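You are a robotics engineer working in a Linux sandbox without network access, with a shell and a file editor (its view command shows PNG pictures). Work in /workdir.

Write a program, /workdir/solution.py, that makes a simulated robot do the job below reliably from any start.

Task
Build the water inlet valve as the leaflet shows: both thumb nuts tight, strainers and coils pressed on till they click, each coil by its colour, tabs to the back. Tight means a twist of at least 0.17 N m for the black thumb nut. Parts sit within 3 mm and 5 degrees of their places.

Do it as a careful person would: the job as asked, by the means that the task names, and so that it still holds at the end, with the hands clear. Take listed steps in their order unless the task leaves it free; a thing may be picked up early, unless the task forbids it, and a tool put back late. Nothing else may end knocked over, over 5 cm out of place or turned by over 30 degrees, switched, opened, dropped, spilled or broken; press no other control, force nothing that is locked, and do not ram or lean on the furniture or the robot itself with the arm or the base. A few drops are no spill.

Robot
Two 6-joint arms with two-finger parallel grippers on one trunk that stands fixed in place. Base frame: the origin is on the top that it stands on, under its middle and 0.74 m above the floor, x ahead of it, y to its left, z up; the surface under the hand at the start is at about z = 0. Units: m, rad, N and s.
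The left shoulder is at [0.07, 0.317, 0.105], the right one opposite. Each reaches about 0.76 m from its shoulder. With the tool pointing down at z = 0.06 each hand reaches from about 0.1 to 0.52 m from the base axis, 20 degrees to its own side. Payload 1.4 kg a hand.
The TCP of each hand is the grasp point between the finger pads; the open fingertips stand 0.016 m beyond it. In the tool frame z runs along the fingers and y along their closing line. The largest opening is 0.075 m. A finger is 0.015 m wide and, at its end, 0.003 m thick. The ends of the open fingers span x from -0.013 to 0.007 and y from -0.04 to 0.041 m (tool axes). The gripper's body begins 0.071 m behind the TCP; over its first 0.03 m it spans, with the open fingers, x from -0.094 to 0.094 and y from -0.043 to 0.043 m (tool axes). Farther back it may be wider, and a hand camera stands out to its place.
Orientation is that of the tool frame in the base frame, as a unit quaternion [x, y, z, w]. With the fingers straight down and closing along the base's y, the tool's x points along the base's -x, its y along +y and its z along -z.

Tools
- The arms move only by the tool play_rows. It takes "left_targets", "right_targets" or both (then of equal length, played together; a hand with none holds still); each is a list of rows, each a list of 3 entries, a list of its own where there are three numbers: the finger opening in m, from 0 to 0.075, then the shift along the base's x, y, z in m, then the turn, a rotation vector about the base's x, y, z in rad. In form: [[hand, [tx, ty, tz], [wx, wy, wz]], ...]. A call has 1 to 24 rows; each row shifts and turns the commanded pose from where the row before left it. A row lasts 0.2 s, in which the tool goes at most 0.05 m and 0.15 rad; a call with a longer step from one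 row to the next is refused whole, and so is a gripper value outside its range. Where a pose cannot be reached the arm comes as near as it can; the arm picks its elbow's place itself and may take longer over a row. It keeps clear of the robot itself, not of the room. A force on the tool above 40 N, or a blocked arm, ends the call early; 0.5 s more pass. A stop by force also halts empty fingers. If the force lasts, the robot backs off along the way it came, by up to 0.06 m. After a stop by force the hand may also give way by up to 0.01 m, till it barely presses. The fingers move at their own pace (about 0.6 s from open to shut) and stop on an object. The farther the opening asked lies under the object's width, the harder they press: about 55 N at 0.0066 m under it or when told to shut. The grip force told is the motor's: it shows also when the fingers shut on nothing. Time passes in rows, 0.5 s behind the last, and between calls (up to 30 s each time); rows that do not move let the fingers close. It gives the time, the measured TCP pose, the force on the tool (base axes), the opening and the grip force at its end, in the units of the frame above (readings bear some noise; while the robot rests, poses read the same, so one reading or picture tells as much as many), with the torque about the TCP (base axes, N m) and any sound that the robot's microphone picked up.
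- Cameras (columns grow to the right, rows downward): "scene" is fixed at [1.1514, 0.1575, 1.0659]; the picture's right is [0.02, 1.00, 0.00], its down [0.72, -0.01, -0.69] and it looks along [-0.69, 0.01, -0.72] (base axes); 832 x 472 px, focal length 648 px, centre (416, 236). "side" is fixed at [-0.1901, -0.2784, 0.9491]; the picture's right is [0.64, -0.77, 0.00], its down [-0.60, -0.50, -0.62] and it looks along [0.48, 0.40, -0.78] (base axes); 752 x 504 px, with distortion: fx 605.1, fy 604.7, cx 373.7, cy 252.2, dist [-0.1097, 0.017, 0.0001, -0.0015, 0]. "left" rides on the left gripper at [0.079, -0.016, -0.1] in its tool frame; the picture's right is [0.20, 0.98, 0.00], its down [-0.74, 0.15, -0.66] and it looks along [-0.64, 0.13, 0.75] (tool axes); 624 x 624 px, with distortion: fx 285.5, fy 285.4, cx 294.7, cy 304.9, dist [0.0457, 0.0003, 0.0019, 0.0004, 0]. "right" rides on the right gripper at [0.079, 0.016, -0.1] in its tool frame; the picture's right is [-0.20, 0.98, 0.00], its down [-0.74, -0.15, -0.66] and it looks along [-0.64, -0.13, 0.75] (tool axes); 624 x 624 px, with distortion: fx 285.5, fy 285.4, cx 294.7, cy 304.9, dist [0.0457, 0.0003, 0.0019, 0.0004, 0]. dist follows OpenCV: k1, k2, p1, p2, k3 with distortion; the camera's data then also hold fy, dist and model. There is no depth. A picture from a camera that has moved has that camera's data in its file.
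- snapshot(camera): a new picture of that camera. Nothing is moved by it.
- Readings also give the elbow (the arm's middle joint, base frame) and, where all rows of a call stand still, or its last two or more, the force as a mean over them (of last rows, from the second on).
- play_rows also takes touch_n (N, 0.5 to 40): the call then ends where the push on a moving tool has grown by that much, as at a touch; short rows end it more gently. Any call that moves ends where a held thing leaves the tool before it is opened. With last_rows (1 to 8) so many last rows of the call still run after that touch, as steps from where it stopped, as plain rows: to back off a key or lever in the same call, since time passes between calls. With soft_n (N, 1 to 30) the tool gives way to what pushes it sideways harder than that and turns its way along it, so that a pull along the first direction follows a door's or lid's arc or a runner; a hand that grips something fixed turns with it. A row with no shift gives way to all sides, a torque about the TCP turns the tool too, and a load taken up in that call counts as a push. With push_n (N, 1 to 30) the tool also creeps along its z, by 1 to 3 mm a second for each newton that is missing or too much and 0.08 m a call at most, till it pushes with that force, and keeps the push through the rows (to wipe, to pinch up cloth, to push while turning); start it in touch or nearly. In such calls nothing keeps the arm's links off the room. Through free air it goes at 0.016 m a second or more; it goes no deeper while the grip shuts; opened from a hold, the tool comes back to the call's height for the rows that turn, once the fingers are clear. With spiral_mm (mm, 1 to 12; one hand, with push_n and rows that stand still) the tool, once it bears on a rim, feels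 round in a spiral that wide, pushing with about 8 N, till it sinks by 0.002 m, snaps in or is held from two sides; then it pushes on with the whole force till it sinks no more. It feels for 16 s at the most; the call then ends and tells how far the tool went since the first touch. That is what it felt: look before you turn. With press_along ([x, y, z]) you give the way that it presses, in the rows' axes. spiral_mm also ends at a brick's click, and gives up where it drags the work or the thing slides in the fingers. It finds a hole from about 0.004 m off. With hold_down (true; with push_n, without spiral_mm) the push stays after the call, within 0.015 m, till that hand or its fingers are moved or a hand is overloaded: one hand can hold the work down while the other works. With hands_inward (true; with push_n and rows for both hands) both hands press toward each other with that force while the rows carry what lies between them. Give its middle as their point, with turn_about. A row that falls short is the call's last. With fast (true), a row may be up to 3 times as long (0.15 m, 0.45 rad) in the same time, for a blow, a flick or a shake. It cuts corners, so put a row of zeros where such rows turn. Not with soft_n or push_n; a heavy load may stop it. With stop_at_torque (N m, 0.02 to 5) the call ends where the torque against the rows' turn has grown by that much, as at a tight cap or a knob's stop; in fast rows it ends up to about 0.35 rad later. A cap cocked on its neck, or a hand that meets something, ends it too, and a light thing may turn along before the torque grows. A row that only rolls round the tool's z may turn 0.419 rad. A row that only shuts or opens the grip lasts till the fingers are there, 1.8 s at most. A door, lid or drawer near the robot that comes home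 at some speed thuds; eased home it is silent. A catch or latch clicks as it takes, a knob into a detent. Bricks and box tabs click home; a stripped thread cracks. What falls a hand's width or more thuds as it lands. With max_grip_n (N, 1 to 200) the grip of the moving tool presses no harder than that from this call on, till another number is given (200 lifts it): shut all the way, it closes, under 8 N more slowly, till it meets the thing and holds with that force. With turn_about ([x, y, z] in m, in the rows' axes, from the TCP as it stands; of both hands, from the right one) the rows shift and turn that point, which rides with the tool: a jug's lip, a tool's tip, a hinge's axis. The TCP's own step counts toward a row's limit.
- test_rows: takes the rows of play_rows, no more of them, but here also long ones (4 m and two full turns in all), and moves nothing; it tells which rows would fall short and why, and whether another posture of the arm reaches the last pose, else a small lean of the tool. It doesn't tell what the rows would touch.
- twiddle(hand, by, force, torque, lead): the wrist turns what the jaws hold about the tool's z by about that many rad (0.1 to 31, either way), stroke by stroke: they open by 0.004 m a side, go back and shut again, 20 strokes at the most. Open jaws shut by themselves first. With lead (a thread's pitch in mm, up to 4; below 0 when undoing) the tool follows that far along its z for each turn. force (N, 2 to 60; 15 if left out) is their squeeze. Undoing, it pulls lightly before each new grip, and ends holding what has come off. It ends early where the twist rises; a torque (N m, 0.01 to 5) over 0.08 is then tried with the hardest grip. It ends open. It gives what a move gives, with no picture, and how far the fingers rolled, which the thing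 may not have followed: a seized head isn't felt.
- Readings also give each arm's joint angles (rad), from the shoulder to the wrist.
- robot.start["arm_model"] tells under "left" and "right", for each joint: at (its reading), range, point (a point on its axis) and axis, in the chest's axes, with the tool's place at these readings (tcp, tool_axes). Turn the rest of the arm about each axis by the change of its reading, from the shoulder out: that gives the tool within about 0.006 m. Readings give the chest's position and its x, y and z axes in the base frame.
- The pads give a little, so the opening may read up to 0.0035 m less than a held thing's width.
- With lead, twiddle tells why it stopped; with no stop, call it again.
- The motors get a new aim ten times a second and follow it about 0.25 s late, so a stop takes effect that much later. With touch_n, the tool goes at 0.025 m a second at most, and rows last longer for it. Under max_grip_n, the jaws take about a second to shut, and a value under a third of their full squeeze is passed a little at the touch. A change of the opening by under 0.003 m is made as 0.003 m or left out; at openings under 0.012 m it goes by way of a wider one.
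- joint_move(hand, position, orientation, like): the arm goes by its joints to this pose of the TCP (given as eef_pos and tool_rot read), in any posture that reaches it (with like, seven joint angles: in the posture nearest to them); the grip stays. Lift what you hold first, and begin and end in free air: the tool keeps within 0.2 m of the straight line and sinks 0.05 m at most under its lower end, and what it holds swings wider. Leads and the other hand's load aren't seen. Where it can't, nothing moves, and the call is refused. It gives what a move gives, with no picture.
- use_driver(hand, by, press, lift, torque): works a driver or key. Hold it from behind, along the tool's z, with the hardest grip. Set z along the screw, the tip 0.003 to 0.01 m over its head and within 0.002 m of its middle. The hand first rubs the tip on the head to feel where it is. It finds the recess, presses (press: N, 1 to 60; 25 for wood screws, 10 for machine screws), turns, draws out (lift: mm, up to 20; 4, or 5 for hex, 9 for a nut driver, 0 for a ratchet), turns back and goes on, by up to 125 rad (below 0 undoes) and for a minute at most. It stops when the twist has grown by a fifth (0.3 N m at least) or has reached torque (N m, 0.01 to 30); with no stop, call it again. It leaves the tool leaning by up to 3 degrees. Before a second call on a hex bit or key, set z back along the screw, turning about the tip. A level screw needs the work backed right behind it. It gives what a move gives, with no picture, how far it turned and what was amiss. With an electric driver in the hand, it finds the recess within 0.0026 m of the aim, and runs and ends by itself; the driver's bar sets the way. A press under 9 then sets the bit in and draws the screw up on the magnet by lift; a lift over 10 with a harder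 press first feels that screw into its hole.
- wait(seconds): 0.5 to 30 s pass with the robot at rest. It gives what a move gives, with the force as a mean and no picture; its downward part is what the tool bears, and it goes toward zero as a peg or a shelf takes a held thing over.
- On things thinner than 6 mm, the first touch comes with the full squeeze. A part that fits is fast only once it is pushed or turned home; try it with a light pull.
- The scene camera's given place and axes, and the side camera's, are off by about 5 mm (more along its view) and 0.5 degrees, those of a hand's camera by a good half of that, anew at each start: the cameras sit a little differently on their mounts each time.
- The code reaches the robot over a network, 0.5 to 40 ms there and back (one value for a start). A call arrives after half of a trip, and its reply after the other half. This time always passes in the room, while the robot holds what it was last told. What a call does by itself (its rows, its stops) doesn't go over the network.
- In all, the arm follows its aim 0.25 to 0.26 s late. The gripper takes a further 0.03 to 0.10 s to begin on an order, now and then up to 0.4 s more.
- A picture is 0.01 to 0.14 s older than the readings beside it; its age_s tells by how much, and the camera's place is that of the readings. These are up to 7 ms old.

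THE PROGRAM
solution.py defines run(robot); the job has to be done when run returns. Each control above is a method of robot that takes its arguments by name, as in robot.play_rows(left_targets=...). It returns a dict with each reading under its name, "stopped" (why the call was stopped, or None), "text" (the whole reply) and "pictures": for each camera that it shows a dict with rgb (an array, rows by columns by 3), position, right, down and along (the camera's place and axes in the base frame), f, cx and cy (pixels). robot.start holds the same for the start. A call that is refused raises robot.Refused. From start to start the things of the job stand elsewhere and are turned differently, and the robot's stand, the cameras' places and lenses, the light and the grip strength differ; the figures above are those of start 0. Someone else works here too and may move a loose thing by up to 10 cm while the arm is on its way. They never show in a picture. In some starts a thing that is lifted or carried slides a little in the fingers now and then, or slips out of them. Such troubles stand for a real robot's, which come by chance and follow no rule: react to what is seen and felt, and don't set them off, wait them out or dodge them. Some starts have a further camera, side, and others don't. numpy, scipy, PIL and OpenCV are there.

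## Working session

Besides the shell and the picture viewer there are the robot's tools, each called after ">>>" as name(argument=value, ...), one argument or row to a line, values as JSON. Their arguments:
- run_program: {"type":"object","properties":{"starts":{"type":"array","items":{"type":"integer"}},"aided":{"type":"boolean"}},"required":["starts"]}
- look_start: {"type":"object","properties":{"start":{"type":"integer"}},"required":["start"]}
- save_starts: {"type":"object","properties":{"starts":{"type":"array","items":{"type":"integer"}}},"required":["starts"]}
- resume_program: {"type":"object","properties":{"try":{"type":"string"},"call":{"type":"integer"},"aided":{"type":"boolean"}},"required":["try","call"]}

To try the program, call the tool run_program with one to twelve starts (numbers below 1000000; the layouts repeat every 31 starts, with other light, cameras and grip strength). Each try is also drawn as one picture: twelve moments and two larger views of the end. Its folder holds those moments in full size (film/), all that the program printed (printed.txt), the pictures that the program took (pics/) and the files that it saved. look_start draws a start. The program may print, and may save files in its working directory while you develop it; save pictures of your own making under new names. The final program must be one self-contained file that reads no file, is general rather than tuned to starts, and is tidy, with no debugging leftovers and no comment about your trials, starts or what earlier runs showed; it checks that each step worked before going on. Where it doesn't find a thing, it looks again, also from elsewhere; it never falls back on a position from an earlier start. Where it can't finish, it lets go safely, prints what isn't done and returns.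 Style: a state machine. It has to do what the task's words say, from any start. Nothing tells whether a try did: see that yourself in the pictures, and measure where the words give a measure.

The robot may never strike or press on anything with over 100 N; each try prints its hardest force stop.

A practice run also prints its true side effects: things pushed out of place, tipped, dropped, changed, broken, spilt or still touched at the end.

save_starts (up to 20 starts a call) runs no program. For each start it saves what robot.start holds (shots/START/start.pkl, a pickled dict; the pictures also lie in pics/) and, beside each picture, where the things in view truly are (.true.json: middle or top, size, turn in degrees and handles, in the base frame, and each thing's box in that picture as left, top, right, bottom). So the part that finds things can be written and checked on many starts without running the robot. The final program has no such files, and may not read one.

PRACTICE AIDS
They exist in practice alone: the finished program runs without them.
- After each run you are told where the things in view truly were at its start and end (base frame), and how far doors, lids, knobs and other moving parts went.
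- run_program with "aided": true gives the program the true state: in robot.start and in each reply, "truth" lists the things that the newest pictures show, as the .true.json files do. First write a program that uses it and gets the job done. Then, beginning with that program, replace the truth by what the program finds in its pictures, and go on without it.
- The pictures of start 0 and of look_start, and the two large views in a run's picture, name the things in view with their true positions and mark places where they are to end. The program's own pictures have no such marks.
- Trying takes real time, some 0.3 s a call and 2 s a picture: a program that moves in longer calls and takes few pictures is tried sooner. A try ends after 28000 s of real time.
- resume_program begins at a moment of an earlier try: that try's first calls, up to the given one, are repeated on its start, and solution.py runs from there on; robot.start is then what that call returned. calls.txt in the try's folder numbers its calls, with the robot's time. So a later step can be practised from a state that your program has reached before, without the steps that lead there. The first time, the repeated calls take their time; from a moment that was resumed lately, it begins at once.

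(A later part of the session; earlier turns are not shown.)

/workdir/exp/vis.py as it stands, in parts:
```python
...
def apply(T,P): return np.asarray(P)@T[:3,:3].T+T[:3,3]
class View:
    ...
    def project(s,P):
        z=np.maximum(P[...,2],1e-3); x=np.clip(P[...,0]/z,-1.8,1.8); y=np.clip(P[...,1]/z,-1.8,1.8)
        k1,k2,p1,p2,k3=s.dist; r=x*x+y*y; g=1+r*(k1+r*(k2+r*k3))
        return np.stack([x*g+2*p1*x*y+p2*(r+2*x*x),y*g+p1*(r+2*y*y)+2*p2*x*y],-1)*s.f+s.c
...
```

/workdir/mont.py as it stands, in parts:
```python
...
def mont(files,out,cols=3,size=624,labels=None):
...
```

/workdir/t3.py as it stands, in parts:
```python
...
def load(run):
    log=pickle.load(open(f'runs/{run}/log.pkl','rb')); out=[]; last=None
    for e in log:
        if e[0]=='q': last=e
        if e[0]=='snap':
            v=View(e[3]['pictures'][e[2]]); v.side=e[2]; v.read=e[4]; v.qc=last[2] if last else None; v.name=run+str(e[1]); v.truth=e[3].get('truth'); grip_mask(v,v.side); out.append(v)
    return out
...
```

```bash
cd /workdir && ls -la . exp src runs && wc -l exp/*.py t*.py && cat exp/base.py exp/kin.py exp/arm.py
```

```text
.:
total 276
drwxr-xr-x  9 agent agent   4096 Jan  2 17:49 .
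drwxr-xr-x 22 root  root    4096 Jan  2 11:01 ..
-rw-r--r--  1 agent agent 118533 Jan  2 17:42 cal.pkl
-rw-r--r--  1 agent agent    658 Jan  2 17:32 crop.py
drwxr-xr-x  2 agent agent   4096 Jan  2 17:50 exp
-rw-r--r--  1 agent agent  21224 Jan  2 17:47 hy.pkl
-rw-r--r--  1 agent agent    835 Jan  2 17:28 mont.py
drwxr-xr-x  2 agent agent   4096 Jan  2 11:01 pics
-rw-r--r--  1 agent agent   1002 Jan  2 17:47 plot.py
-rw-r--r--  1 agent agent  33620 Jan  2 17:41 poses.pkl
drwxr-xr-x 12 agent agent   4096 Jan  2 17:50 runs
drwxr-xr-x 42 agent agent   4096 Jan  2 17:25 shots
-rw-r--r--  1 agent agent   6962 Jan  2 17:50 solution.py
drwxr-xr-x  2 agent agent   4096 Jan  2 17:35 src
drwxr-xr-x  3 agent agent   4096 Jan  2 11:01 start0
-rw-r--r--  1 agent agent    807 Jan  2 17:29 t1.py
-rw-r--r--  1 agent agent   2658 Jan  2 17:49 t10.py
-rw-r--r--  1 agent agent   2081 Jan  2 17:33 t2.py
-rw-r--r--  1 agent agent   3334 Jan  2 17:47 t3.py
-rw-r--r--  1 agent agent   1341 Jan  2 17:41 t4.py
-rw-r--r--  1 agent agent   1394 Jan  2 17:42 t5.py
-rw-r--r--  1 agent agent    998 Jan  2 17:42 t6.py
-rw-r--r--  1 agent agent    344 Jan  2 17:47 t7.py
-rw-r--r--  1 agent agent   1088 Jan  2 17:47 t8.py
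-rw-r--r--  1 agent agent   1057 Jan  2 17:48 t9.py
-rw-r--r--  1 agent agent    331 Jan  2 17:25 truth.py
drwxr-xr-x  2 agent agent   4096 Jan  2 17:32 v

exp:
total 44
drwxr-xr-x 2 agent agent 4096 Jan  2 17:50 .
drwxr-xr-x 9 agent agent 4096 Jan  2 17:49 ..
-rw-r--r-- 1 agent agent 1697 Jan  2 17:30 arm.py
-rw-r--r-- 1 agent agent 2021 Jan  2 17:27 base.py
-rw-r--r-- 1 agent agent 1029 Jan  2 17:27 e1.py
-rw-r--r-- 1 agent agent 1041 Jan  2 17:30 e2.py
-rw-r--r-- 1 agent agent 1253 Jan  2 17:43 e3.py
-rw-r--r-- 1 agent agent 1755 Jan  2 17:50 e4.py
-rw-r--r-- 1 agent agent 1489 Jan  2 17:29 kin.py
-rw-r--r-- 1 agent agent 7111 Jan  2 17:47 vis.py

runs:
total 48
drwxr-xr-x 12 agent agent 4096 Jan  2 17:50 .
drwxr-xr-x  9 agent agent 4096 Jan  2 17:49 ..
drwxr-xr-x  4 agent agent 4096 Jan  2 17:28 003_start0
drwxr-xr-x  4 agent agent 4096 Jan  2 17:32 004_start1
drwxr-xr-x  4 agent agent 4096 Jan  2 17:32 004_start2
drwxr-xr-x  4 agent agent 4096 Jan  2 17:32 004_start4
drwxr-xr-x  4 agent agent 4096 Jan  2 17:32 004_start9
drwxr-xr-x  4 agent agent 4096 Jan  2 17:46 005_start15
drwxr-xr-x  4 agent agent 4096 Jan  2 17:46 005_start6
drwxr-xr-x  4 agent agent 4096 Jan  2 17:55 006_start11
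drwxr-xr-x  4 agent agent 4096 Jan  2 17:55 006_start23
drwxr-xr-x  4 agent agent 4096 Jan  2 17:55 006_start25

src:
total 8
drwxr-xr-x 2 agent agent 4096 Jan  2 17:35 .
drwxr-xr-x 9 agent agent 4096 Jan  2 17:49 ..
   36 exp/arm.py
   41 exp/base.py
   19 exp/e1.py
   22 exp/e2.py
   22 exp/e3.py
   33 exp/e4.py
   34 exp/kin.py
  133 exp/vis.py
   15 t1.py
   49 t10.py
   26 t2.py
   51 t3.py
   26 t4.py
   21 t5.py
   21 t6.py
    5 t7.py
   18 t8.py
   15 t9.py
    7 truth.py
  594 total
import numpy as np, pickle, json, time
from scipy.spatial.transform import Rotation as Rot
np.set_printoptions(precision=4,suppress=True,linewidth=160)
LOG=[]
def down(yaw,lean=0.0):
    return Rot.from_euler('z',yaw).as_matrix()@Rot.from_euler('y',-lean).as_matrix()@np.diag([-1.,1,-1])
class H:
    def __init__(s,robot,side):
        s.r=robot;s.side=side;s.last=robot.start;s.open=0.075
        s.cp,s.cR=s.pose()
    def pose(s):
        return np.array(s.last[s.side+'_eef_pos']),Rot.from_quat(s.last[s.side+'_tool_rot']).as_matrix()
    def rows(s,rows,**k):
        s.last=s.r.play_rows(**{s.side+'_targets':rows},**k)
        LOG.append(('rows',s.side,rows,k,{a:b for a,b in s.last.items() if a!='pictures'}))
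        return s.last
    def shift(s,d,w=(0,0,0),op=None,step=.04,tail=0,**k):
        if op is not None: s.open=op
        d=np.array(d,float);w=np.array(w,float)
        n=max(1,int(np.ceil(max(np.linalg.norm(d)/step,np.linalg.norm(w)/.14))))
        rows=[[s.open,(d/n).tolist(),(w/n).tolist()]]*n+[[s.open,[0,0,0],[0,0,0]]]*tail
        s.cp=s.cp+d;s.cR=Rot.from_rotvec(w).as_matrix()@s.cR
        for i in range(0,len(rows),24): s.rows(rows[i:i+24],**k)
        return s.last
    def go(s,p,R=None,op=None,**k):
        R=s.cR if R is None else R
        s.shift(np.array(p)-s.cp,Rot.from_matrix(R@s.cR.T).as_rotvec(),op,**k)
        s.show()
    def show(s,tag=''):
        p,R=s.pose()
        print(tag,s.side,'t',s.last['t'],'cmd',s.cp,'err mm',(p-s.cp)*1e3,'deg',np.degrees(Rot.from_matrix(R@s.cR.T).as_rotvec()),'F',s.last[s.side+'_wrist_force'],'gap',s.last[s.side+'_finger_gap'],s.last['stopped'])
    def snap(s,tag,cam=None):
        r=s.r.snapshot(camera=cam or s.side)
        LOG.append(('snap',tag,cam or s.side,dict(r),{a:b for a,b in s.last.items() if a!='pictures'}))
        return r
def save():
    pickle.dump(LOG,open('log.pkl','wb'))
def find(robot,name):
    tr=robot.start['truth']
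    if isinstance(tr,dict): tr=tr['things']
    return [a for a in tr if a['name']==name]
class Kin:
    IDX=[0,1,3,4,5,6]
    def __init__(s,start,side):
        m=start['arm_model'][side]; I=s.IDX
        chest=np.array([0,0,start['chest position'][2]])
        s.at=np.array(m['at'])[I]; s.lo,s.hi=np.array(m['range'])[I].T
        s.pt=np.array(m['point'])[I]+chest
        s.ax=np.array(m['axis'])[I]; s.ax/=np.linalg.norm(s.ax,axis=1)[:,None]
        s.tcp=np.array(m['tcp'])+chest
        s.R0=Rot.from_matrix(np.array(m['tool_axes']).T).as_matrix()
    def fk(s,q,jac=False):
        R=np.eye(3);t=np.zeros(3);A=[];P=[]
        Rs=Rot.from_rotvec(s.ax*(np.array(q)-s.at)[:,None]).as_matrix()
        for i in range(6):
            A.append(R@s.ax[i]);P.append(R@s.pt[i]+t)
            t=t+R@(s.pt[i]-Rs[i]@s.pt[i]);R=R@Rs[i]
        p=R@s.tcp+t
        if not jac: return p,R@s.R0
        A=np.array(A);P=np.array(P)
        return p,R@s.R0,np.vstack([np.cross(A,p-P).T,A.T])
    def ik(s,p,R,q=None,it=40):
        if q is None:
            az=np.arctan2(p[1]-s.pt[0,1],p[0]-s.pt[0,0])
            q=np.array([az*s.ax[0,2],.44,1.27,1.3,1.57,0.])
        q=np.array(q,float)
        for _ in range(it):
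            pp,RR,J=s.fk(q,True)
            e=np.r_[p-pp,.2*Rot.from_matrix(R@RR.T).as_rotvec()]
            if np.linalg.norm(e)<1e-5: break
            J[3:]*=.2
            d=np.linalg.solve(J.T@J+1e-5*np.eye(6),J.T@e)
            q+=d*min(1,.5/np.abs(d).max())
        ok=np.linalg.norm(e)<1e-4
        return q,(min((q-s.lo).min(),(s.hi-q).min()) if ok else -9)
class A(H):
    def __init__(s,robot,side):
        super().__init__(robot,side); s.K=Kin(robot.start,side)
        s.base=s.K.pt[0,:2]
    def q(s): return np.array(s.last[s.side+'_joint angles'])[s.K.IDX]
    def qc(s): return s.K.ik(s.cp,s.cR,s.q())[0]
    def az(s,p): return np.arctan2(p[1]-s.base[1],p[0]-s.base[0])
    def tool(s,p,yaw,lean=0):
        a=s.az(p)
        return Rot.from_rotvec(-lean*np.array([-np.sin(a),np.cos(a),0])).as_matrix()@down(yaw)
    def path(s,qs,op=None,tail=0,speed=1,**k):
        if op is not None: s.open=op
        rows=[];q0=s.qc()
        for q1 in qs:
            n=1
            while True:
                P=[s.K.fk(q0+(q1-q0)*i/n) for i in range(1,n+1)]
                P=[(s.cp,s.cR)]+P
                st=[(b[0]-a[0],Rot.from_matrix(b[1]@a[1].T).as_rotvec()) for a,b in zip(P,P[1:])]
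                if all(np.linalg.norm(d)<.045*speed and np.linalg.norm(w)<.14*speed for d,w in st): break
                n+=1
            rows+=[[s.open,d.tolist(),w.tolist()] for d,w in st]
            s.cp,s.cR=P[-1];q0=q1
        rows+=[[s.open,[0,0,0],[0,0,0]]]*tail
        for i in range(0,len(rows),24): s.rows(rows[i:i+24],**k)
        LOG.append(('q',s.side,qs[-1],s.q()))
        for l in s.last['text'].split('\n'):
            if 'reach' in l or 'short' in l: print('!!',l)
    def to(s,p,R,op=None,**k):
        q,m=s.K.ik(np.array(p),R)
        if m<.03: print('unreachable',p); return False
        s.path([q],op,**k); return True
    def anchor(s):
        p,R=s.pose()
        s.last=s.r.joint_move(hand=s.side,position=(p+[0,0,.01]).tolist(),orientation=Rot.from_matrix(R).as_quat().tolist())
        s.cp=p+[0,0,.01]; s.cR=R; s.show('anchor')
```

```bash
cd /workdir && cat exp/vis.py && cat t3.py && cat t10.py
```

```text
import cv2
MM=1e-3
def pose(R=None,t=(0,0,0)):
    T=np.eye(4); T[:3,3]=t
    if R is not None: T[:3,:3]=R
    return T
def inv(T): return pose(T[:3,:3].T,-T[:3,:3].T@T[:3,3])
def rot(v): return cv2.Rodrigues(np.array(v,float))[0]
def rotvec(R): return Rot.from_matrix(R).as_rotvec()
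def rz(a): return rot([0,0,a])
def apply(T,P): return np.asarray(P)@T[:3,:3].T+T[:3,3]
class View:
    def __init__(s,pic):
        s.rgb=np.asarray(pic['rgb']); s.img=cv2.GaussianBlur(s.rgb.astype(np.float32),(0,0),.7)
        s.f=np.array([pic['f'],pic.get('fy',pic['f'])]); s.c=np.array([pic['cx'],pic['cy']])-.5
        s.dist=np.array(pic.get('dist',np.zeros(5)),float)
        s.T=pose(Rot.from_matrix(np.array([pic['right'],pic['down'],pic['along']]).T).as_matrix(),pic['position'])
        s.free=np.ones(s.rgb.shape[:2],bool)
    def project(s,P):
        z=np.maximum(P[...,2],1e-3); x=np.clip(P[...,0]/z,-1.8,1.8); y=np.clip(P[...,1]/z,-1.8,1.8)
        k1,k2,p1,p2,k3=s.dist; r=x*x+y*y; g=1+r*(k1+r*(k2+r*k3))
        return np.stack([x*g+2*p1*x*y+p2*(r+2*x*x),y*g+p1*(r+2*y*y)+2*p2*x*y],-1)*s.f+s.c
    def ray(s,px):
        K=np.array([[s.f[0],0,s.c[0]],[0,s.f[1],s.c[1]],[0,0,1]])
        u=cv2.undistortPoints(np.array(px,float).reshape(-1,1,2),K,s.dist)[:,0]
        return np.c_[u,np.ones(len(u))]
    def sees(s,px,m=3):
        h,w=s.free.shape; i=np.rint(px).astype(int)
        ok=(i[...,0]>=m)&(i[...,0]<w-m)&(i[...,1]>=m)&(i[...,1]<h-m)
        return ok&s.free[np.clip(i[...,1],0,h-1),np.clip(i[...,0],0,w-1)]
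    def sample(s,px):
        px=px.astype(np.float32)
        return cv2.remap(s.img,px[...,0],px[...,1],cv2.INTER_CUBIC,borderMode=cv2.BORDER_REPLICATE)
class Shape:
    def __init__(s):
        s.cyls=[];s.boxes=[];s.walls=[];s.P=np.zeros((0,3));s.D=np.zeros((0,3));s.tag=[]
    def _add(s,P,D,tag):
        s.P=np.vstack([s.P,P*MM]);s.D=np.vstack([s.D,D]);s.tag+=[tag]*len(P)
    def circle(s,x,y,z,r,n=None,tag=''):
        n=n or max(12,int(r*2.5)); a=(np.arange(n)+.5)*2*np.pi/n
        s._add(np.c_[x+r*np.cos(a),y+r*np.sin(a),np.full(n,z)],np.c_[-np.sin(a),np.cos(a),np.zeros(n)],tag)
    def line(s,a,b,n,tag=''):
        a=np.array(a,float);d=np.array(b)-a
        s._add(a+np.outer((np.arange(n)+1)/(n+1),d),np.tile(d/np.linalg.norm(d),(n,1)),tag)
    def rect(s,x0,x1,y0,y1,z,nx,ny,tag=''):
        c=[(x0,y0,z),(x1,y0,z),(x1,y1,z),(x0,y1,z)]
        for i in range(4): s.line(c[i],c[(i+1)%4],ny if i%2 else nx,tag)
    def cylinder(s,x,y,z0,z1,r,bore=0,wall=0,tag=''):
        s.cyls.append(np.array([x,y,z0,z1,r,bore])*MM)
        if wall: s.walls.append((np.array([x,y,z0,z1,r])*MM,wall,tag))
    def box(s,x0,x1,y0,y1,z0,z1): s.boxes.append(np.array([[x0,y0,z0],[x1,y1,z1]])*MM)
    def hides(s,P,eye,eps=2e-4):
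        d=eye-P; d[np.abs(d)<1e-9]=1e-9; hid=np.zeros(len(P),bool)
        dd=(d[:,:2]**2).sum(1)
        for x,y,z0,z1,r,bore in s.cyls:
            ta=(z0+eps-P[:,2])/d[:,2];tb=(z1-eps-P[:,2])/d[:,2]
            t0=np.maximum(np.minimum(ta,tb),0);t1=np.minimum(np.maximum(ta,tb),1)
            o=P[:,:2]-[x,y]; od=(o*d[:,:2]).sum(1); oo=(o*o).sum(1)
            rad=lambda t:np.sqrt(np.maximum(oo+2*t*od+t*t*dd,0))
            hid|=(t1>t0)&(rad(np.clip(-od/dd,t0,t1))<r-eps)&(np.maximum(rad(t0),rad(t1))>bore+eps)
        for lo,hi in s.boxes:
            ta=(lo+eps-P)/d;tb=(hi-eps-P)/d
            hid|=np.maximum(np.minimum(ta,tb).max(1),0)<np.minimum(np.maximum(ta,tb).min(1),1)
        return hid
    def edges(s,eye):
        P=[s.P];D=[s.D];tag=list(s.tag)
        for (x,y,z0,z1,r),n,tg in s.walls:
            e=eye[:2]-[x,y]; a=np.arctan2(e[1],e[0]); h=np.arccos(min(1,r/np.linalg.norm(e)))
            z=z0+(z1-z0)*(np.arange(n)+1)/(n+1)
            for sg in(-1,1):
                P.append(np.c_[np.full(n,x+r*np.cos(a+sg*h)),np.full(n,y+r*np.sin(a+sg*h)),z]);D.append(np.tile([0,0,-sg],(n,1)));tag+=[tg]*n
        return np.vstack(P),np.vstack(D),np.array(tag)
def outline(view,shape,T):
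    eye=inv(T)[:3,3]; P,D,tag=shape.edges(eye)
    px=view.project(apply(T,P)); t=view.project(apply(T,P+D*1e-4))-px
    t/=np.linalg.norm(t,axis=1)[:,None]+1e-12
    ok=view.sees(px)&~shape.hides(P,eye)&(apply(T,P)[:,2]>.01)
    return P,px,np.c_[-t[:,1],t[:,0]],ok,tag
def profile(view,px,n,L):
    o=np.arange(-L-1,L+1.01,.5); t=np.c_[n[:,1],-n[:,0]]
    g=px[:,None]+o[None,:,None]*n[:,None]
    c=(view.sample(g)+view.sample(g+t[:,None])+view.sample(g-t[:,None]))/3
    d=(c[:,2:]-c[:,:-2])
    return o[1:-1],np.linalg.norm(d,axis=2)/1.732
def peaks(o,g,sig):
    m=g[:,1:-1]; pk=(m>=g[:,:-2])&(m>g[:,2:])
    w=np.where(pk,m/(m+6)*np.exp(-.5*(o[1:-1]/sig)**2),0)
    k=w.argmax(1); i=np.arange(len(g)); a,b,c=g[i,k],g[i,k+1],g[i,k+2]
    off=o[k+1]+.5*np.clip(.5*(a-c)/np.minimum(a-2*b+c,-1e-6),-.5,.5)
    return off,np.where(w[i,k]>0,b*b/(b*b+25),0)
def step(T,x): return pose(T[:3,:3]@rot(x[:3]),T[:3,3]+T[:3,:3]@x[3:])
def jac(view,T,P,n):
    p0=view.project(apply(T,P))
    return np.stack([((view.project(apply(step(T,e*1e-5),P))-p0)*n).sum(1)/1e-5 for e in np.eye(6)],1)
def refine(view,shape,T,sigs=(4,3,2,1.5,1,1)):
    for sig in sigs:
        P,px,n,ok,tag=outline(view,shape,T); P,px,n=P[ok],px[ok],n[ok]
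        off,w=peaks(*profile(view,px,n,int(2.5*sig+1)),sig)
        J=jac(view,T,P,n); x=np.zeros(6)
        for _ in range(4):
            W=w/(1+((off-J@x)/(.4*sig))**2)
            x=np.linalg.solve(J.T@(J*W[:,None])+np.eye(6),J.T@(W*off))
        T=step(T,x)
    return T,(w*(np.abs(off-J@x)<.8)).mean(),len(P)
def edge_maps(view,pad=64):
    if not hasattr(view,'maps'):
        gx=cv2.Sobel(view.img,-1,1,0)/8;gy=cv2.Sobel(view.img,-1,0,1)/8
        m=np.full((1,3),1/3,np.float32); xx,xy,yy=[cv2.transform(a,m) for a in(gx*gx,gx*gy,gy*gy)]
        den=(np.sqrt(xx+yy)+4)**2; view.maps=[]
        for k in range(8):
            c,s=np.float32(np.cos(k*np.pi/8)),np.float32(np.sin(k*np.pi/8)); g=np.maximum(c*c*xx+2*c*s*xy+s*s*yy,0)/den
            view.maps.append(np.pad(cv2.GaussianBlur(g*np.sqrt(g),(0,0),1.5),pad))
    return view.maps
def shift_search(view,px,n,R):
    maps=edge_maps(view); acc=np.zeros((2*R+1,2*R+1),np.float32)
    b=np.rint(np.arctan2(n[:,1],n[:,0])/np.pi*8).astype(int)%8
    for (x,y),k in zip(np.rint(px).astype(int)+64-R,b): acc+=maps[k][y:y+2*R+1,x:x+2*R+1]
    y,x=np.unravel_index(acc.argmax(),acc.shape)
    return np.array([x-R,y-R]),acc.max()/max(len(px),1)
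def track(v,S,T,yaws=(0,),scs=(1,),R=30):
    best=None
    for yaw in yaws:
        for sc in scs:
            T1=step(T,np.r_[0,0,yaw,0,0,0]); T1[:3,3]*=sc
            P,px,n,ok,tag=outline(v,S,T1); d,q=shift_search(v,px[ok],n[ok],R)
            if best is None or q>best[0]: best=(q,d,T1,px[ok].mean(0))
    q,d,T1,c=best; r=v.ray([c,c+d]); r/=np.linalg.norm(r,axis=1)[:,None]
    return refine(v,S,pose(rot(np.cross(r[0],r[1])))@T1)
def draw(view,shape,T,s=3,im=None,col=(0,255,0)):
    P,px,n,ok,tag=outline(view,shape,T)
    if im is None: im=cv2.resize(view.rgb[:,:,::-1],None,fx=s,fy=s,interpolation=cv2.INTER_CUBIC)
    for p in px[ok]: cv2.circle(im,tuple(np.rint((p+.5)*s-.5).astype(int).tolist()),1,col,-1)
    return im
for f in('base','kin','vis'): exec(open(f'exp/{f}.py').read())
from scipy.optimize import least_squares
D=dict(px=46,by=15,rz=41,ro=21.5,ri=15,fz=32,dr=4,qx=23,qy=-28,qz=33,qo=13,qi=9,sx=88,hz=51,sz=65,sr=3,pz=9,bx=71,b0=-7,b1=37,bz=32,l0=-52,l1=-43,lx=67,vx=98,vy=42,vr=4,vz=10,X=110,Y=54)
D.update({'px': 46.0, 'by': 15.0, 'rz': 41.0, 'ro': 21.6, 'ri': 14.84, 'fz': 30.72, 'dr': 3.71, 'qx': 23.02, 'qy': -28.18, 'qz': 33.22, 'qo': 13.27, 'qi': 8.94, 'sx': 87.6, 'hz': 51.0, 'sz': 64.19, 'sr': 1.87, 'pz': 8.8, 'bx': 71.82, 'b0': -7.96, 'b1': 37.75, 'bz': 29.95, 'l0': -53.02, 'l1': -42.91, 'lx': 66.18, 'vx': 97.82, 'vy': 42.03, 'vr': 2.66, 'vz': 9.46, 'X': 109.25, 'Y': 53.69})
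def valve(D):
    globals().update({'_'+k:v for k,v in D.items()}); s=Shape()
    s.rect(-_X,_X,-_Y,_Y,_pz,30,16,'plate'); s.box(-110,110,-54,54,0,_pz)
    s.box(-_bx,_bx,_b0,_b1,_pz,_bz); s.rect(-_bx,_bx,_b0,_b1,_bz,20,8,'block')
    for x in(-_px,0,_px):
        s.cylinder(x,_by,_bz,_rz,_ro,_ri); s.circle(x,_by,_rz,_ro,48,'ro'); s.circle(x,_by,_rz,_ri,36,'ri'); s.circle(x,_by,_fz+.3,_dr,12,'dot')
        s.box(x-6,x+6,37,55,15,27)
    for x in(-_qx,_qx):
        s.cylinder(x,_qy,_pz,_qz,_qo,_qi); s.circle(x,_qy,_qz,_qo,32,'qo'); s.circle(x,_qy,_qz,_qi,24,'qi')
    for x in(-_sx,_sx):
        s.cylinder(x,_by,_pz,_hz,6); s.cylinder(x,_by,_hz+4,_sz,_sr,wall=5,tag='stud'); s.circle(x,_by,_sz-.5,_sr,12,'tip')
        for y in(-_vy,_vy): s.circle(np.sign(x)*_vx,y,_vz,_vr,12,'rivet')
    s.line((-_lx,_l1,_pz+.3),(_lx,_l1,_pz+.3),24,'lab')
    s.line((-_lx,_l0,_pz+.3),(_lx,_l0,_pz+.3),24,'lab0')
    for x in(-_lx,_lx): s.line((x,_l0,_pz+.3),(x,_l1,_pz+.3),3,'labx')
    return s
def grip_mask(view,side):
    m=np.zeros((624,624),np.uint8)
    pts=np.array([[205,232],[226,232],[210,420],[340,420],[355,262],[392,262],[500,380],[560,460],[624,624],[0,624],[0,380],[130,310]])
    if side=='right': pts[:,0]=590-pts[:,0]
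    cv2.fillPoly(m,[pts],1); view.free=m==0
def load(run):
    log=pickle.load(open(f'runs/{run}/log.pkl','rb')); out=[]; last=None
    for e in log:
        if e[0]=='q': last=e
        if e[0]=='snap':
            v=View(e[3]['pictures'][e[2]]); v.side=e[2]; v.read=e[4]; v.qc=last[2] if last else None; v.name=run+str(e[1]); v.truth=e[3].get('truth'); grip_mask(v,v.side); out.append(v)
    return out
if __name__=='__main__':
  from truth import things
  data=[]
  for st in (1,2,4,9):
    a=[a for a in things(st) if a['name']=='valve body'][0]
    W=pose(rz(np.radians(a['yaw'])),a['centre'][:2]+[0]); S=valve(D)
    for v in load(f'004_start{st}'):
        T=inv(v.T)@W; best=None
        for yaw in(-.06,-.03,0,.03,.06):
          for sc in(.97,1,1.03):
            T1=step(T,np.r_[0,0,yaw,0,0,0]); T1[:3,3]*=sc
            P,px,n,ok,tag=outline(v,S,T1); d,q=shift_search(v,px[ok],n[ok],35)
            if best is None or q>best[0]: best=(q,d,T1,px[ok].mean(0))
        q,d,T1,c=best; r=v.ray([c,c+d]); r/=np.linalg.norm(r,axis=1)[:,None]
        T1=pose(rot(np.cross(r[0],r[1])))@T1
        T2,fit,N=refine(v,S,T1); v.pose=T2; v.fit=fit; v.st=st; v.W=W; data.append(v)
    print(st,np.round([v.fit for v in data if v.st==st],2))
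  pickle.dump([(v.st,v.name,v.side,v.pose,v.fit) for v in data],open('poses.pkl','wb'))
  cv2.imwrite('v/a.png',np.vstack([draw(data[i],S,data[i].pose)[:900,100:1700] for i in(93,90)]))
src=open('t3.py').read().split("if __name__")[0]; exec(src)
F=dict(ax=5,az=15,bx=-6,bz=15,cx=-21,cz=-1,dx=-38,dz=-27,ex=5,et=3,ez=15,fx=3,ft=8,fz=-10,gx=8,gt=28,gz=-50)
def fingers(F,gap):
    s=Shape(); g=F
    for sg in(-1,1):
        V=lambda x,t,z:(x,sg*(gap/2+t),z)
        A,B,C,Dv=[V(g[k+'x'],0,g[k+'z']) for k in'abcd']; E,Fv,G=[V(g[k+'x'],g[k+'t'],g[k+'z']) for k in'efg']
        for a,b,n,t in((A,B,6,'ab'),(B,C,12,'bc'),(C,Dv,12,'cd'),(A,E,2,'ae'),(E,Fv,14,'ef'),(Fv,G,16,'fg')): s.line(a,b,n,t) if sg>0 else s.line(b,a,n,t)
    return s
def nominal(side):
    sg=1 if side=='right' else -1
    R=np.array([[-.2*sg,.98,0],[-.738,-.151*sg,-.657],[-.644,-.131*sg,.7535]]).T
    return pose(Rot.from_matrix(R).as_matrix(),[.0788,.016*sg,-.0999])
data=[]
for i in range(40):
    s=pickle.load(open(f'shots/{i}/start.pkl','rb'))
    for side in('left','right'):
        v=View(s['pictures'][side]); v.side=side; v.rgb=v.rgb; data.append(v)
S=fingers(F,75); ims=[]
def fit(v,S,x,sig,prior):
    M=nominal(v.side)
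    Tf=lambda x:inv(step(M,x))
    P,px,n,ok,tag=outline(v,S,Tf(x))
    o,g=profile(v,px,n,int(2.5*sig+1)); off,w=peaks(o,g,sig)
    J=np.stack([((v.project(apply(Tf(x+e*1e-5),P))-px)*n).sum(1)/1e-5 for e in np.eye(6)],1)
    d=np.zeros(6)
    for _ in range(4):
        W=w/(1+((off-J@d)/(.4*sig))**2)*3
        Hh=J.T@(J*W[:,None])+np.diag(prior**-2.); d=np.linalg.solve(Hh,J.T@(W*off)-x*prior**-2.)
    return x+d,P,px,n,off-J@d,W,J,Hh,tag
prior=np.array([.004]*3+[.002]*3)
for v in data:
    P,px,n,ok,tag=outline(v,S,inv(nominal(v.side))); d,q=shift_search(v,px,n,14); del v.maps
    v.x=np.r_[0,0,0,-d/285*.13,0]
free=list(F)
for sig in(5,4,3,3,2,2,2,1.5,1.5,1,1,1,1,1):
    S=fingers(F,75); Ss=[fingers({**F,k:F[k]+.01},75) for k in free]; HH=np.eye(len(free))*.3; gg=np.zeros(len(free)); st=[]
    for v in data:
        T0=inv(step(nominal(v.side),v.x))
        v.x,P,px,n,r,W,J,Hh,tag=fit(v,S,v.x,sig,prior)
        Jd=np.stack([((v.project(apply(T0,s2.P))-px)*n).sum(1)/.01 for s2 in Ss],1)
        B=J.T@(Jd*W[:,None]); HH+=Jd.T@(Jd*W[:,None])-B.T@np.linalg.solve(Hh,B); gg+=Jd.T@(W*r); st.append(r)
    d=np.linalg.solve(HH,gg)
    for k,x in zip(free,d): F[k]+=x
print({k:round(float(x),2) for k,x in F.items()}); st=np.array(st)
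print({t:np.median(np.abs(st[:,tag==t])).round(2) for t in set(tag)})
for side in('left','right'):
    X=np.array([np.r_[np.degrees(v.x[:3]),(step(nominal(side),v.x)[:3,3]-nominal(side)[:3,3])*1e3] for v in data if v.side==side]); print(side,X.mean(0),X.std(0),np.abs(X).max(0))
cv2.imwrite('v/a.png',np.vstack([draw(v,S,inv(step(nominal(v.side),v.x)),3)[690:1260,200:1700] for v in data[:2]]))
```

```bash
cd /workdir && cat exp/e4.py t5.py t6.py t8.py mont.py crop.py truth.py; ls runs/006_start11/pics | head -5; ls runs/006_start11/pics | wc -l
```

```text
def run(robot):
    v=find(robot,'valve body')[0]; c=np.array(v['centre'])
    rng=np.random.default_rng(1)
    sides=['left','right'] if c[1]>.05 else ['right','left']
    Hs={s:A(robot,s) for s in sides}
    def park(L):
        sg=1 if L.side=='left' else -1; p=np.array([.25,.5*sg,.16]); L.to(p,L.tool(p,L.az(p),.2))
    for L in Hs.values(): L.anchor(); park(L)
    for side,N in zip(sides,(36,20)):
        L=Hs[side]
        cam=np.array([.079,-.016 if side=='left' else .016,-.1])
        views=[]
        while len(views)<N:
            p=np.r_[c[:2]+rng.uniform(-.3,.3,2),rng.uniform(.09,.22)]
            if p[0]>.41 or p[0]<.18 or np.linalg.norm(p[:2]-L.base)<.17: continue
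            if p[2]<.11 and np.linalg.norm(p[:2]-c[:2])<.14: continue
            R=L.tool(p,L.az(p)+rng.uniform(-1.8,1.8),rng.uniform(-.1,.4))
            q,m=L.K.ik(p,R)
            if m<.08: continue
            d=R.T@(c-(p+R@cam)); sg=1 if side=='left' else -1
            x,y,z=d@[.2*sg,.98,0],d@[-.74,.15*sg,-.66],d@[-.64,.13*sg,.75]
            if z>0 and abs(x/z)<.7 and -.7<y/z<-.15: views.append(q)
        views.sort(key=lambda q:q[5])
        for i,q in enumerate(views):
            L.path([q],tail=4); L.snap('k')
        park(L)
    for name,s in (('diaphragm','left'),('guide tube','left'),('strainer','left'),('clamp plate','right'),('black thumb nut','right'),('red coil','right'),('white coil','right')):
        L=Hs[s]; t=np.array(find(robot,name)[-1]['centre']); a=L.az(t); u=np.array([np.cos(a),np.sin(a)])
        for dr,z,yaw,lean in((0,.08,0,0),(.03,.08,.0,0),(0.0,.075,1,0),(.0,.075,-1,0),(-.035,.06,0,.5)):
            p=np.r_[t[:2]+dr*u,z]
            L.to(p,L.tool(p,a+yaw,lean),tail=3); L.snap(name)
        L.shift([0,0,.04])
    save()
src=open('t3.py').read().split("if __name__")[0]; exec(src)
from truth import things
D.update({'px': 46.0, 'by': 15.0, 'rz': 41.0, 'ro': 21.6, 'ri': 14.84, 'fz': 30.72, 'dr': 3.71, 'qx': 23.02, 'qy': -28.18, 'qz': 33.22, 'qo': 13.27, 'qi': 8.94, 'sx': 87.6, 'hz': 51.0, 'sz': 64.19, 'sr': 1.87, 'pz': 8.8, 'bx': 71.82, 'b0': -7.96, 'b1': 37.75, 'bz': 29.95, 'l0': -53.02, 'l1': -42.91, 'lx': 66.18, 'vx': 97.82, 'vy': 42.03, 'vr': 2.66, 'vz': 9.46, 'X': 109.25, 'Y': 53.69})
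S=valve(D)
P0={(a[1],a[2]):a for a in pickle.load(open('poses.pkl','rb'))}
out=[]
for st in(1,2,4,9):
    a=[a for a in things(st) if a['name']=='valve body'][0]
    W=pose(rz(np.radians(a['yaw'])),a['centre'][:2]+[-.0008])
    for v in load(f'004_start{st}'):
        a=P0[(v.name,v.side)]
        if a[4]<.55: continue
        T,fit,N=refine(v,S,a[3],(2,1.5,1,1))
        r=v.read; s=v.side
        Tt=pose(Rot.from_quat(r[s+'_tool_rot']).as_matrix(),r[s+'_eef_pos'])
        out.append(dict(st=st,side=s,W=W,T=T,cam=v.T,tool=Tt,q=np.array(r[s+'_joint angles'])[Kin.IDX],qc=v.qc,F=np.r_[r[s+'_wrist_force'],r[s+'_ft_torque']]))
pickle.dump(out,open('cal.pkl','wb'))
for o in out:
    if o['st']==4:
        true=o['W']@inv(o['T'])@inv(o['cam'])@o['tool']
        print(o['side'],np.round(o['q'],2),'dp',np.round((true[:3,3]-o['tool'][:3,3])*1e3,1),'dR',np.round(np.degrees(rotvec(true[:3,:3]@o['tool'][:3,:3].T)),1))
for f in('base','kin','vis'): exec(open(f'exp/{f}.py').read())
from scipy.optimize import least_squares
out=pickle.load(open('cal.pkl','rb'))
for st in(1,2,4,9):
  start=pickle.load(open(f'shots/{st}/start.pkl','rb'))
  for side in('left','right'):
    O=[o for o in out if o['st']==st and o['side']==side]; K=Kin(start,side)
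    if len(O)<15: continue
    M=inv(O[0]['tool'])@O[0]['cam']
    # joint-space error with mount and valve pose as unknowns
    def dq(x):
        E=[]
        for o in O:
            true=step(o['W'],np.r_[0,0,x[6],x[7],x[8],x[9]])@inv(o['T'])@inv(step(M,x[:6]))
            p,R,J=K.fk(o['q'],True); t=o['cam']@inv(M)
            E.append(K.ik(true[:3,3],true[:3,:3],o['q'])[0]-K.ik(t[:3,3],t[:3,:3],o['q'])[0])
        return np.array(E)
    E=dq(np.zeros(10))
    print(st,side,'mean',np.degrees(E.mean(0)),'sd',np.degrees(E.std(0)))
    if st==4:
        for o,e in zip(O,E): print(np.round(o['q'],2),np.round(np.degrees(e),2),np.round(np.degrees(o['qc']-o['q']),1))
src=open('t3.py').read().split("if __name__")[0]; exec(src)
from truth import things
from plot import *
S=valve(D); ps=[]; HY={}
for st in(6,15):
    a=[a for a in things(st) if a['name']=='valve body'][0]
    W=pose(rz(np.radians(a['yaw'])),a['centre'][:2]+[-.0008])
    V=load(f'005_start{st}')[:73]; start=pickle.load(open(f'shots/{st}/start.pkl','rb')); s=V[0].side; K=Kin(start,s)
    tool=lambda v:pose(Rot.from_quat(v.read[s+'_tool_rot']).as_matrix(),v.read[s+'_eef_pos'])
    M=inv(tool(V[0]))@V[0].T; Q=[]; Wb=W
    for i,v in enumerate(V):
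        T,fit,N=track(v,S,inv(v.T)@Wb,(0,) if i else np.arange(-.1,.11,.025),(1,) if i else(.95,1,1.05),40); Wb=v.T@T; del v.maps
        t=W@inv(T)@inv(M); q=np.array(v.read[s+'_joint angles'])[K.IDX]
        Q.append([v.qc,q,K.ik(t[:3,3],t[:3,:3],q)[0]])
        if fit<.55: print('bad',i,fit)
    Q=np.degrees(Q); HY[st]=Q; Q=Q-Q.mean(0); n=np.arange(len(Q))
    ps+=[panel([(n,Q[:,k,j]) for k in range(3)],title=f'{st} J{j+1} cmd black read blue true red') for j in range(6)]
grid(ps,3,'v/a.png'); pickle.dump(HY,open('hy.pkl','wb'))
import sys,cv2,numpy as np
def mont(files,out,cols=3,size=624,labels=None):
    ims=[]
    for k,f in enumerate(files):
        im=cv2.imread(f) if isinstance(f,str) else f.copy()
        s=size/max(im.shape[:2]); im=cv2.resize(im,None,fx=s,fy=s,interpolation=cv2.INTER_AREA if s<1 else cv2.INTER_CUBIC)
        cv2.putText(im,labels[k] if labels else (f.split('/')[-1][:-4] if isinstance(f,str) else str(k)),(4,16),0,.55,(0,255,255),2)
        ims.append(im)
    h=max(i.shape[0] for i in ims); w=max(i.shape[1] for i in ims)
    ims=[cv2.copyMakeBorder(i,0,h-i.shape[0],0,w-i.shape[1],0) for i in ims]
    while len(ims)%cols: ims.append(ims[0]*0)
    cv2.imwrite(out,np.vstack([np.hstack(ims[i:i+cols]) for i in range(0,len(ims),cols)]))
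if __name__=='__main__':
    mont(sys.argv[4:],sys.argv[1],int(sys.argv[2]),int(sys.argv[3]))
import sys,cv2,numpy as np
def crop(f,x0,y0,x1,y1,s,grid=20):
    im=cv2.imread(f) if isinstance(f,str) else f
    c=cv2.resize(im[y0:y1,x0:x1],None,fx=s,fy=s,interpolation=cv2.INTER_CUBIC)
    if grid:
        for x in range((x0+grid-1)//grid*grid,x1,grid):
            X=int((x-x0+.5)*s); cv2.line(c,(X,0),(X,8),(0,255,255),1); cv2.putText(c,str(x),(X-12,20),0,.4,(0,255,255),1)
        for y in range((y0+grid-1)//grid*grid,y1,grid):
            Y=int((y-y0+.5)*s); cv2.line(c,(0,Y),(8,Y),(0,255,255),1); cv2.putText(c,str(y),(10,Y+4),0,.4,(0,255,255),1)
    return c
if __name__=='__main__':
    a=sys.argv; cv2.imwrite(a[1],crop(a[2],*map(int,a[3:8])))
import json,glob,pickle,numpy as np
def things(i):
    out=[]
    for f in sorted(glob.glob(f'/workdir/shots/{i}/pics/*.true.json')):
        for a in json.load(open(f))['things']:
            if not any(b['name']==a['name'] and np.linalg.norm(np.subtract(a['centre'],b['centre']))<.002 for b in out): out.append(a)
    return out
000_left.json
000_left.png
000_right.json
000_right.png
000_scene.json
190
```

View /workdir/start0/pics/000_scene.png

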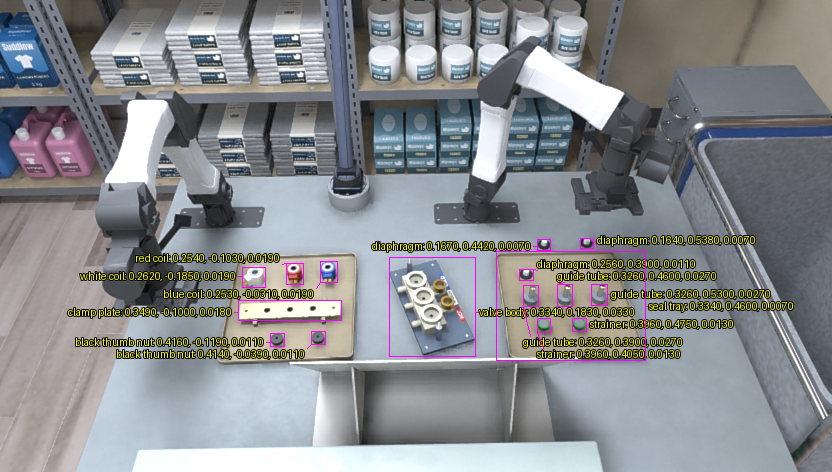

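```bash
cd /workdir && cat > t11.py <<'E'
src=open('t3.py').read().split("if __name__")[0]; exec(src)
from mont import mont
import sys
run=sys.argv[1]
V=load(run)[56:]
ims=[];labs=[]
for v in V:
    name=v.name[len(run):]
    start=pickle.load(open(f'shots/{run.split("start")[1]}/start.pkl','rb'))
    from truth import things
    t=[a for a in (v.truth or []) if a['name']==name]
    tp=np.array(v.read[v.side+'_eef_pos'])
    if not t: print('none',name); continue
    t=min(t,key=lambda a:np.linalg.norm(np.array(a['centre'][:2])-tp[:2]))
    px=v.project(apply(inv(v.T),np.array(t['centre'])))
    x,y=np.clip(np.rint(px).astype(int),70,554)
    ims.append(v.rgb[y-70:y+70,x-70:x+70,::-1]); labs.append(name)
mont(ims[:20],'v/a.png',5,350,labs[:20]); mont(ims[20:],'v/b.png',5,350,labs[20:])
E
python3 t11.py 006_start11
```

```text
(no output)
```

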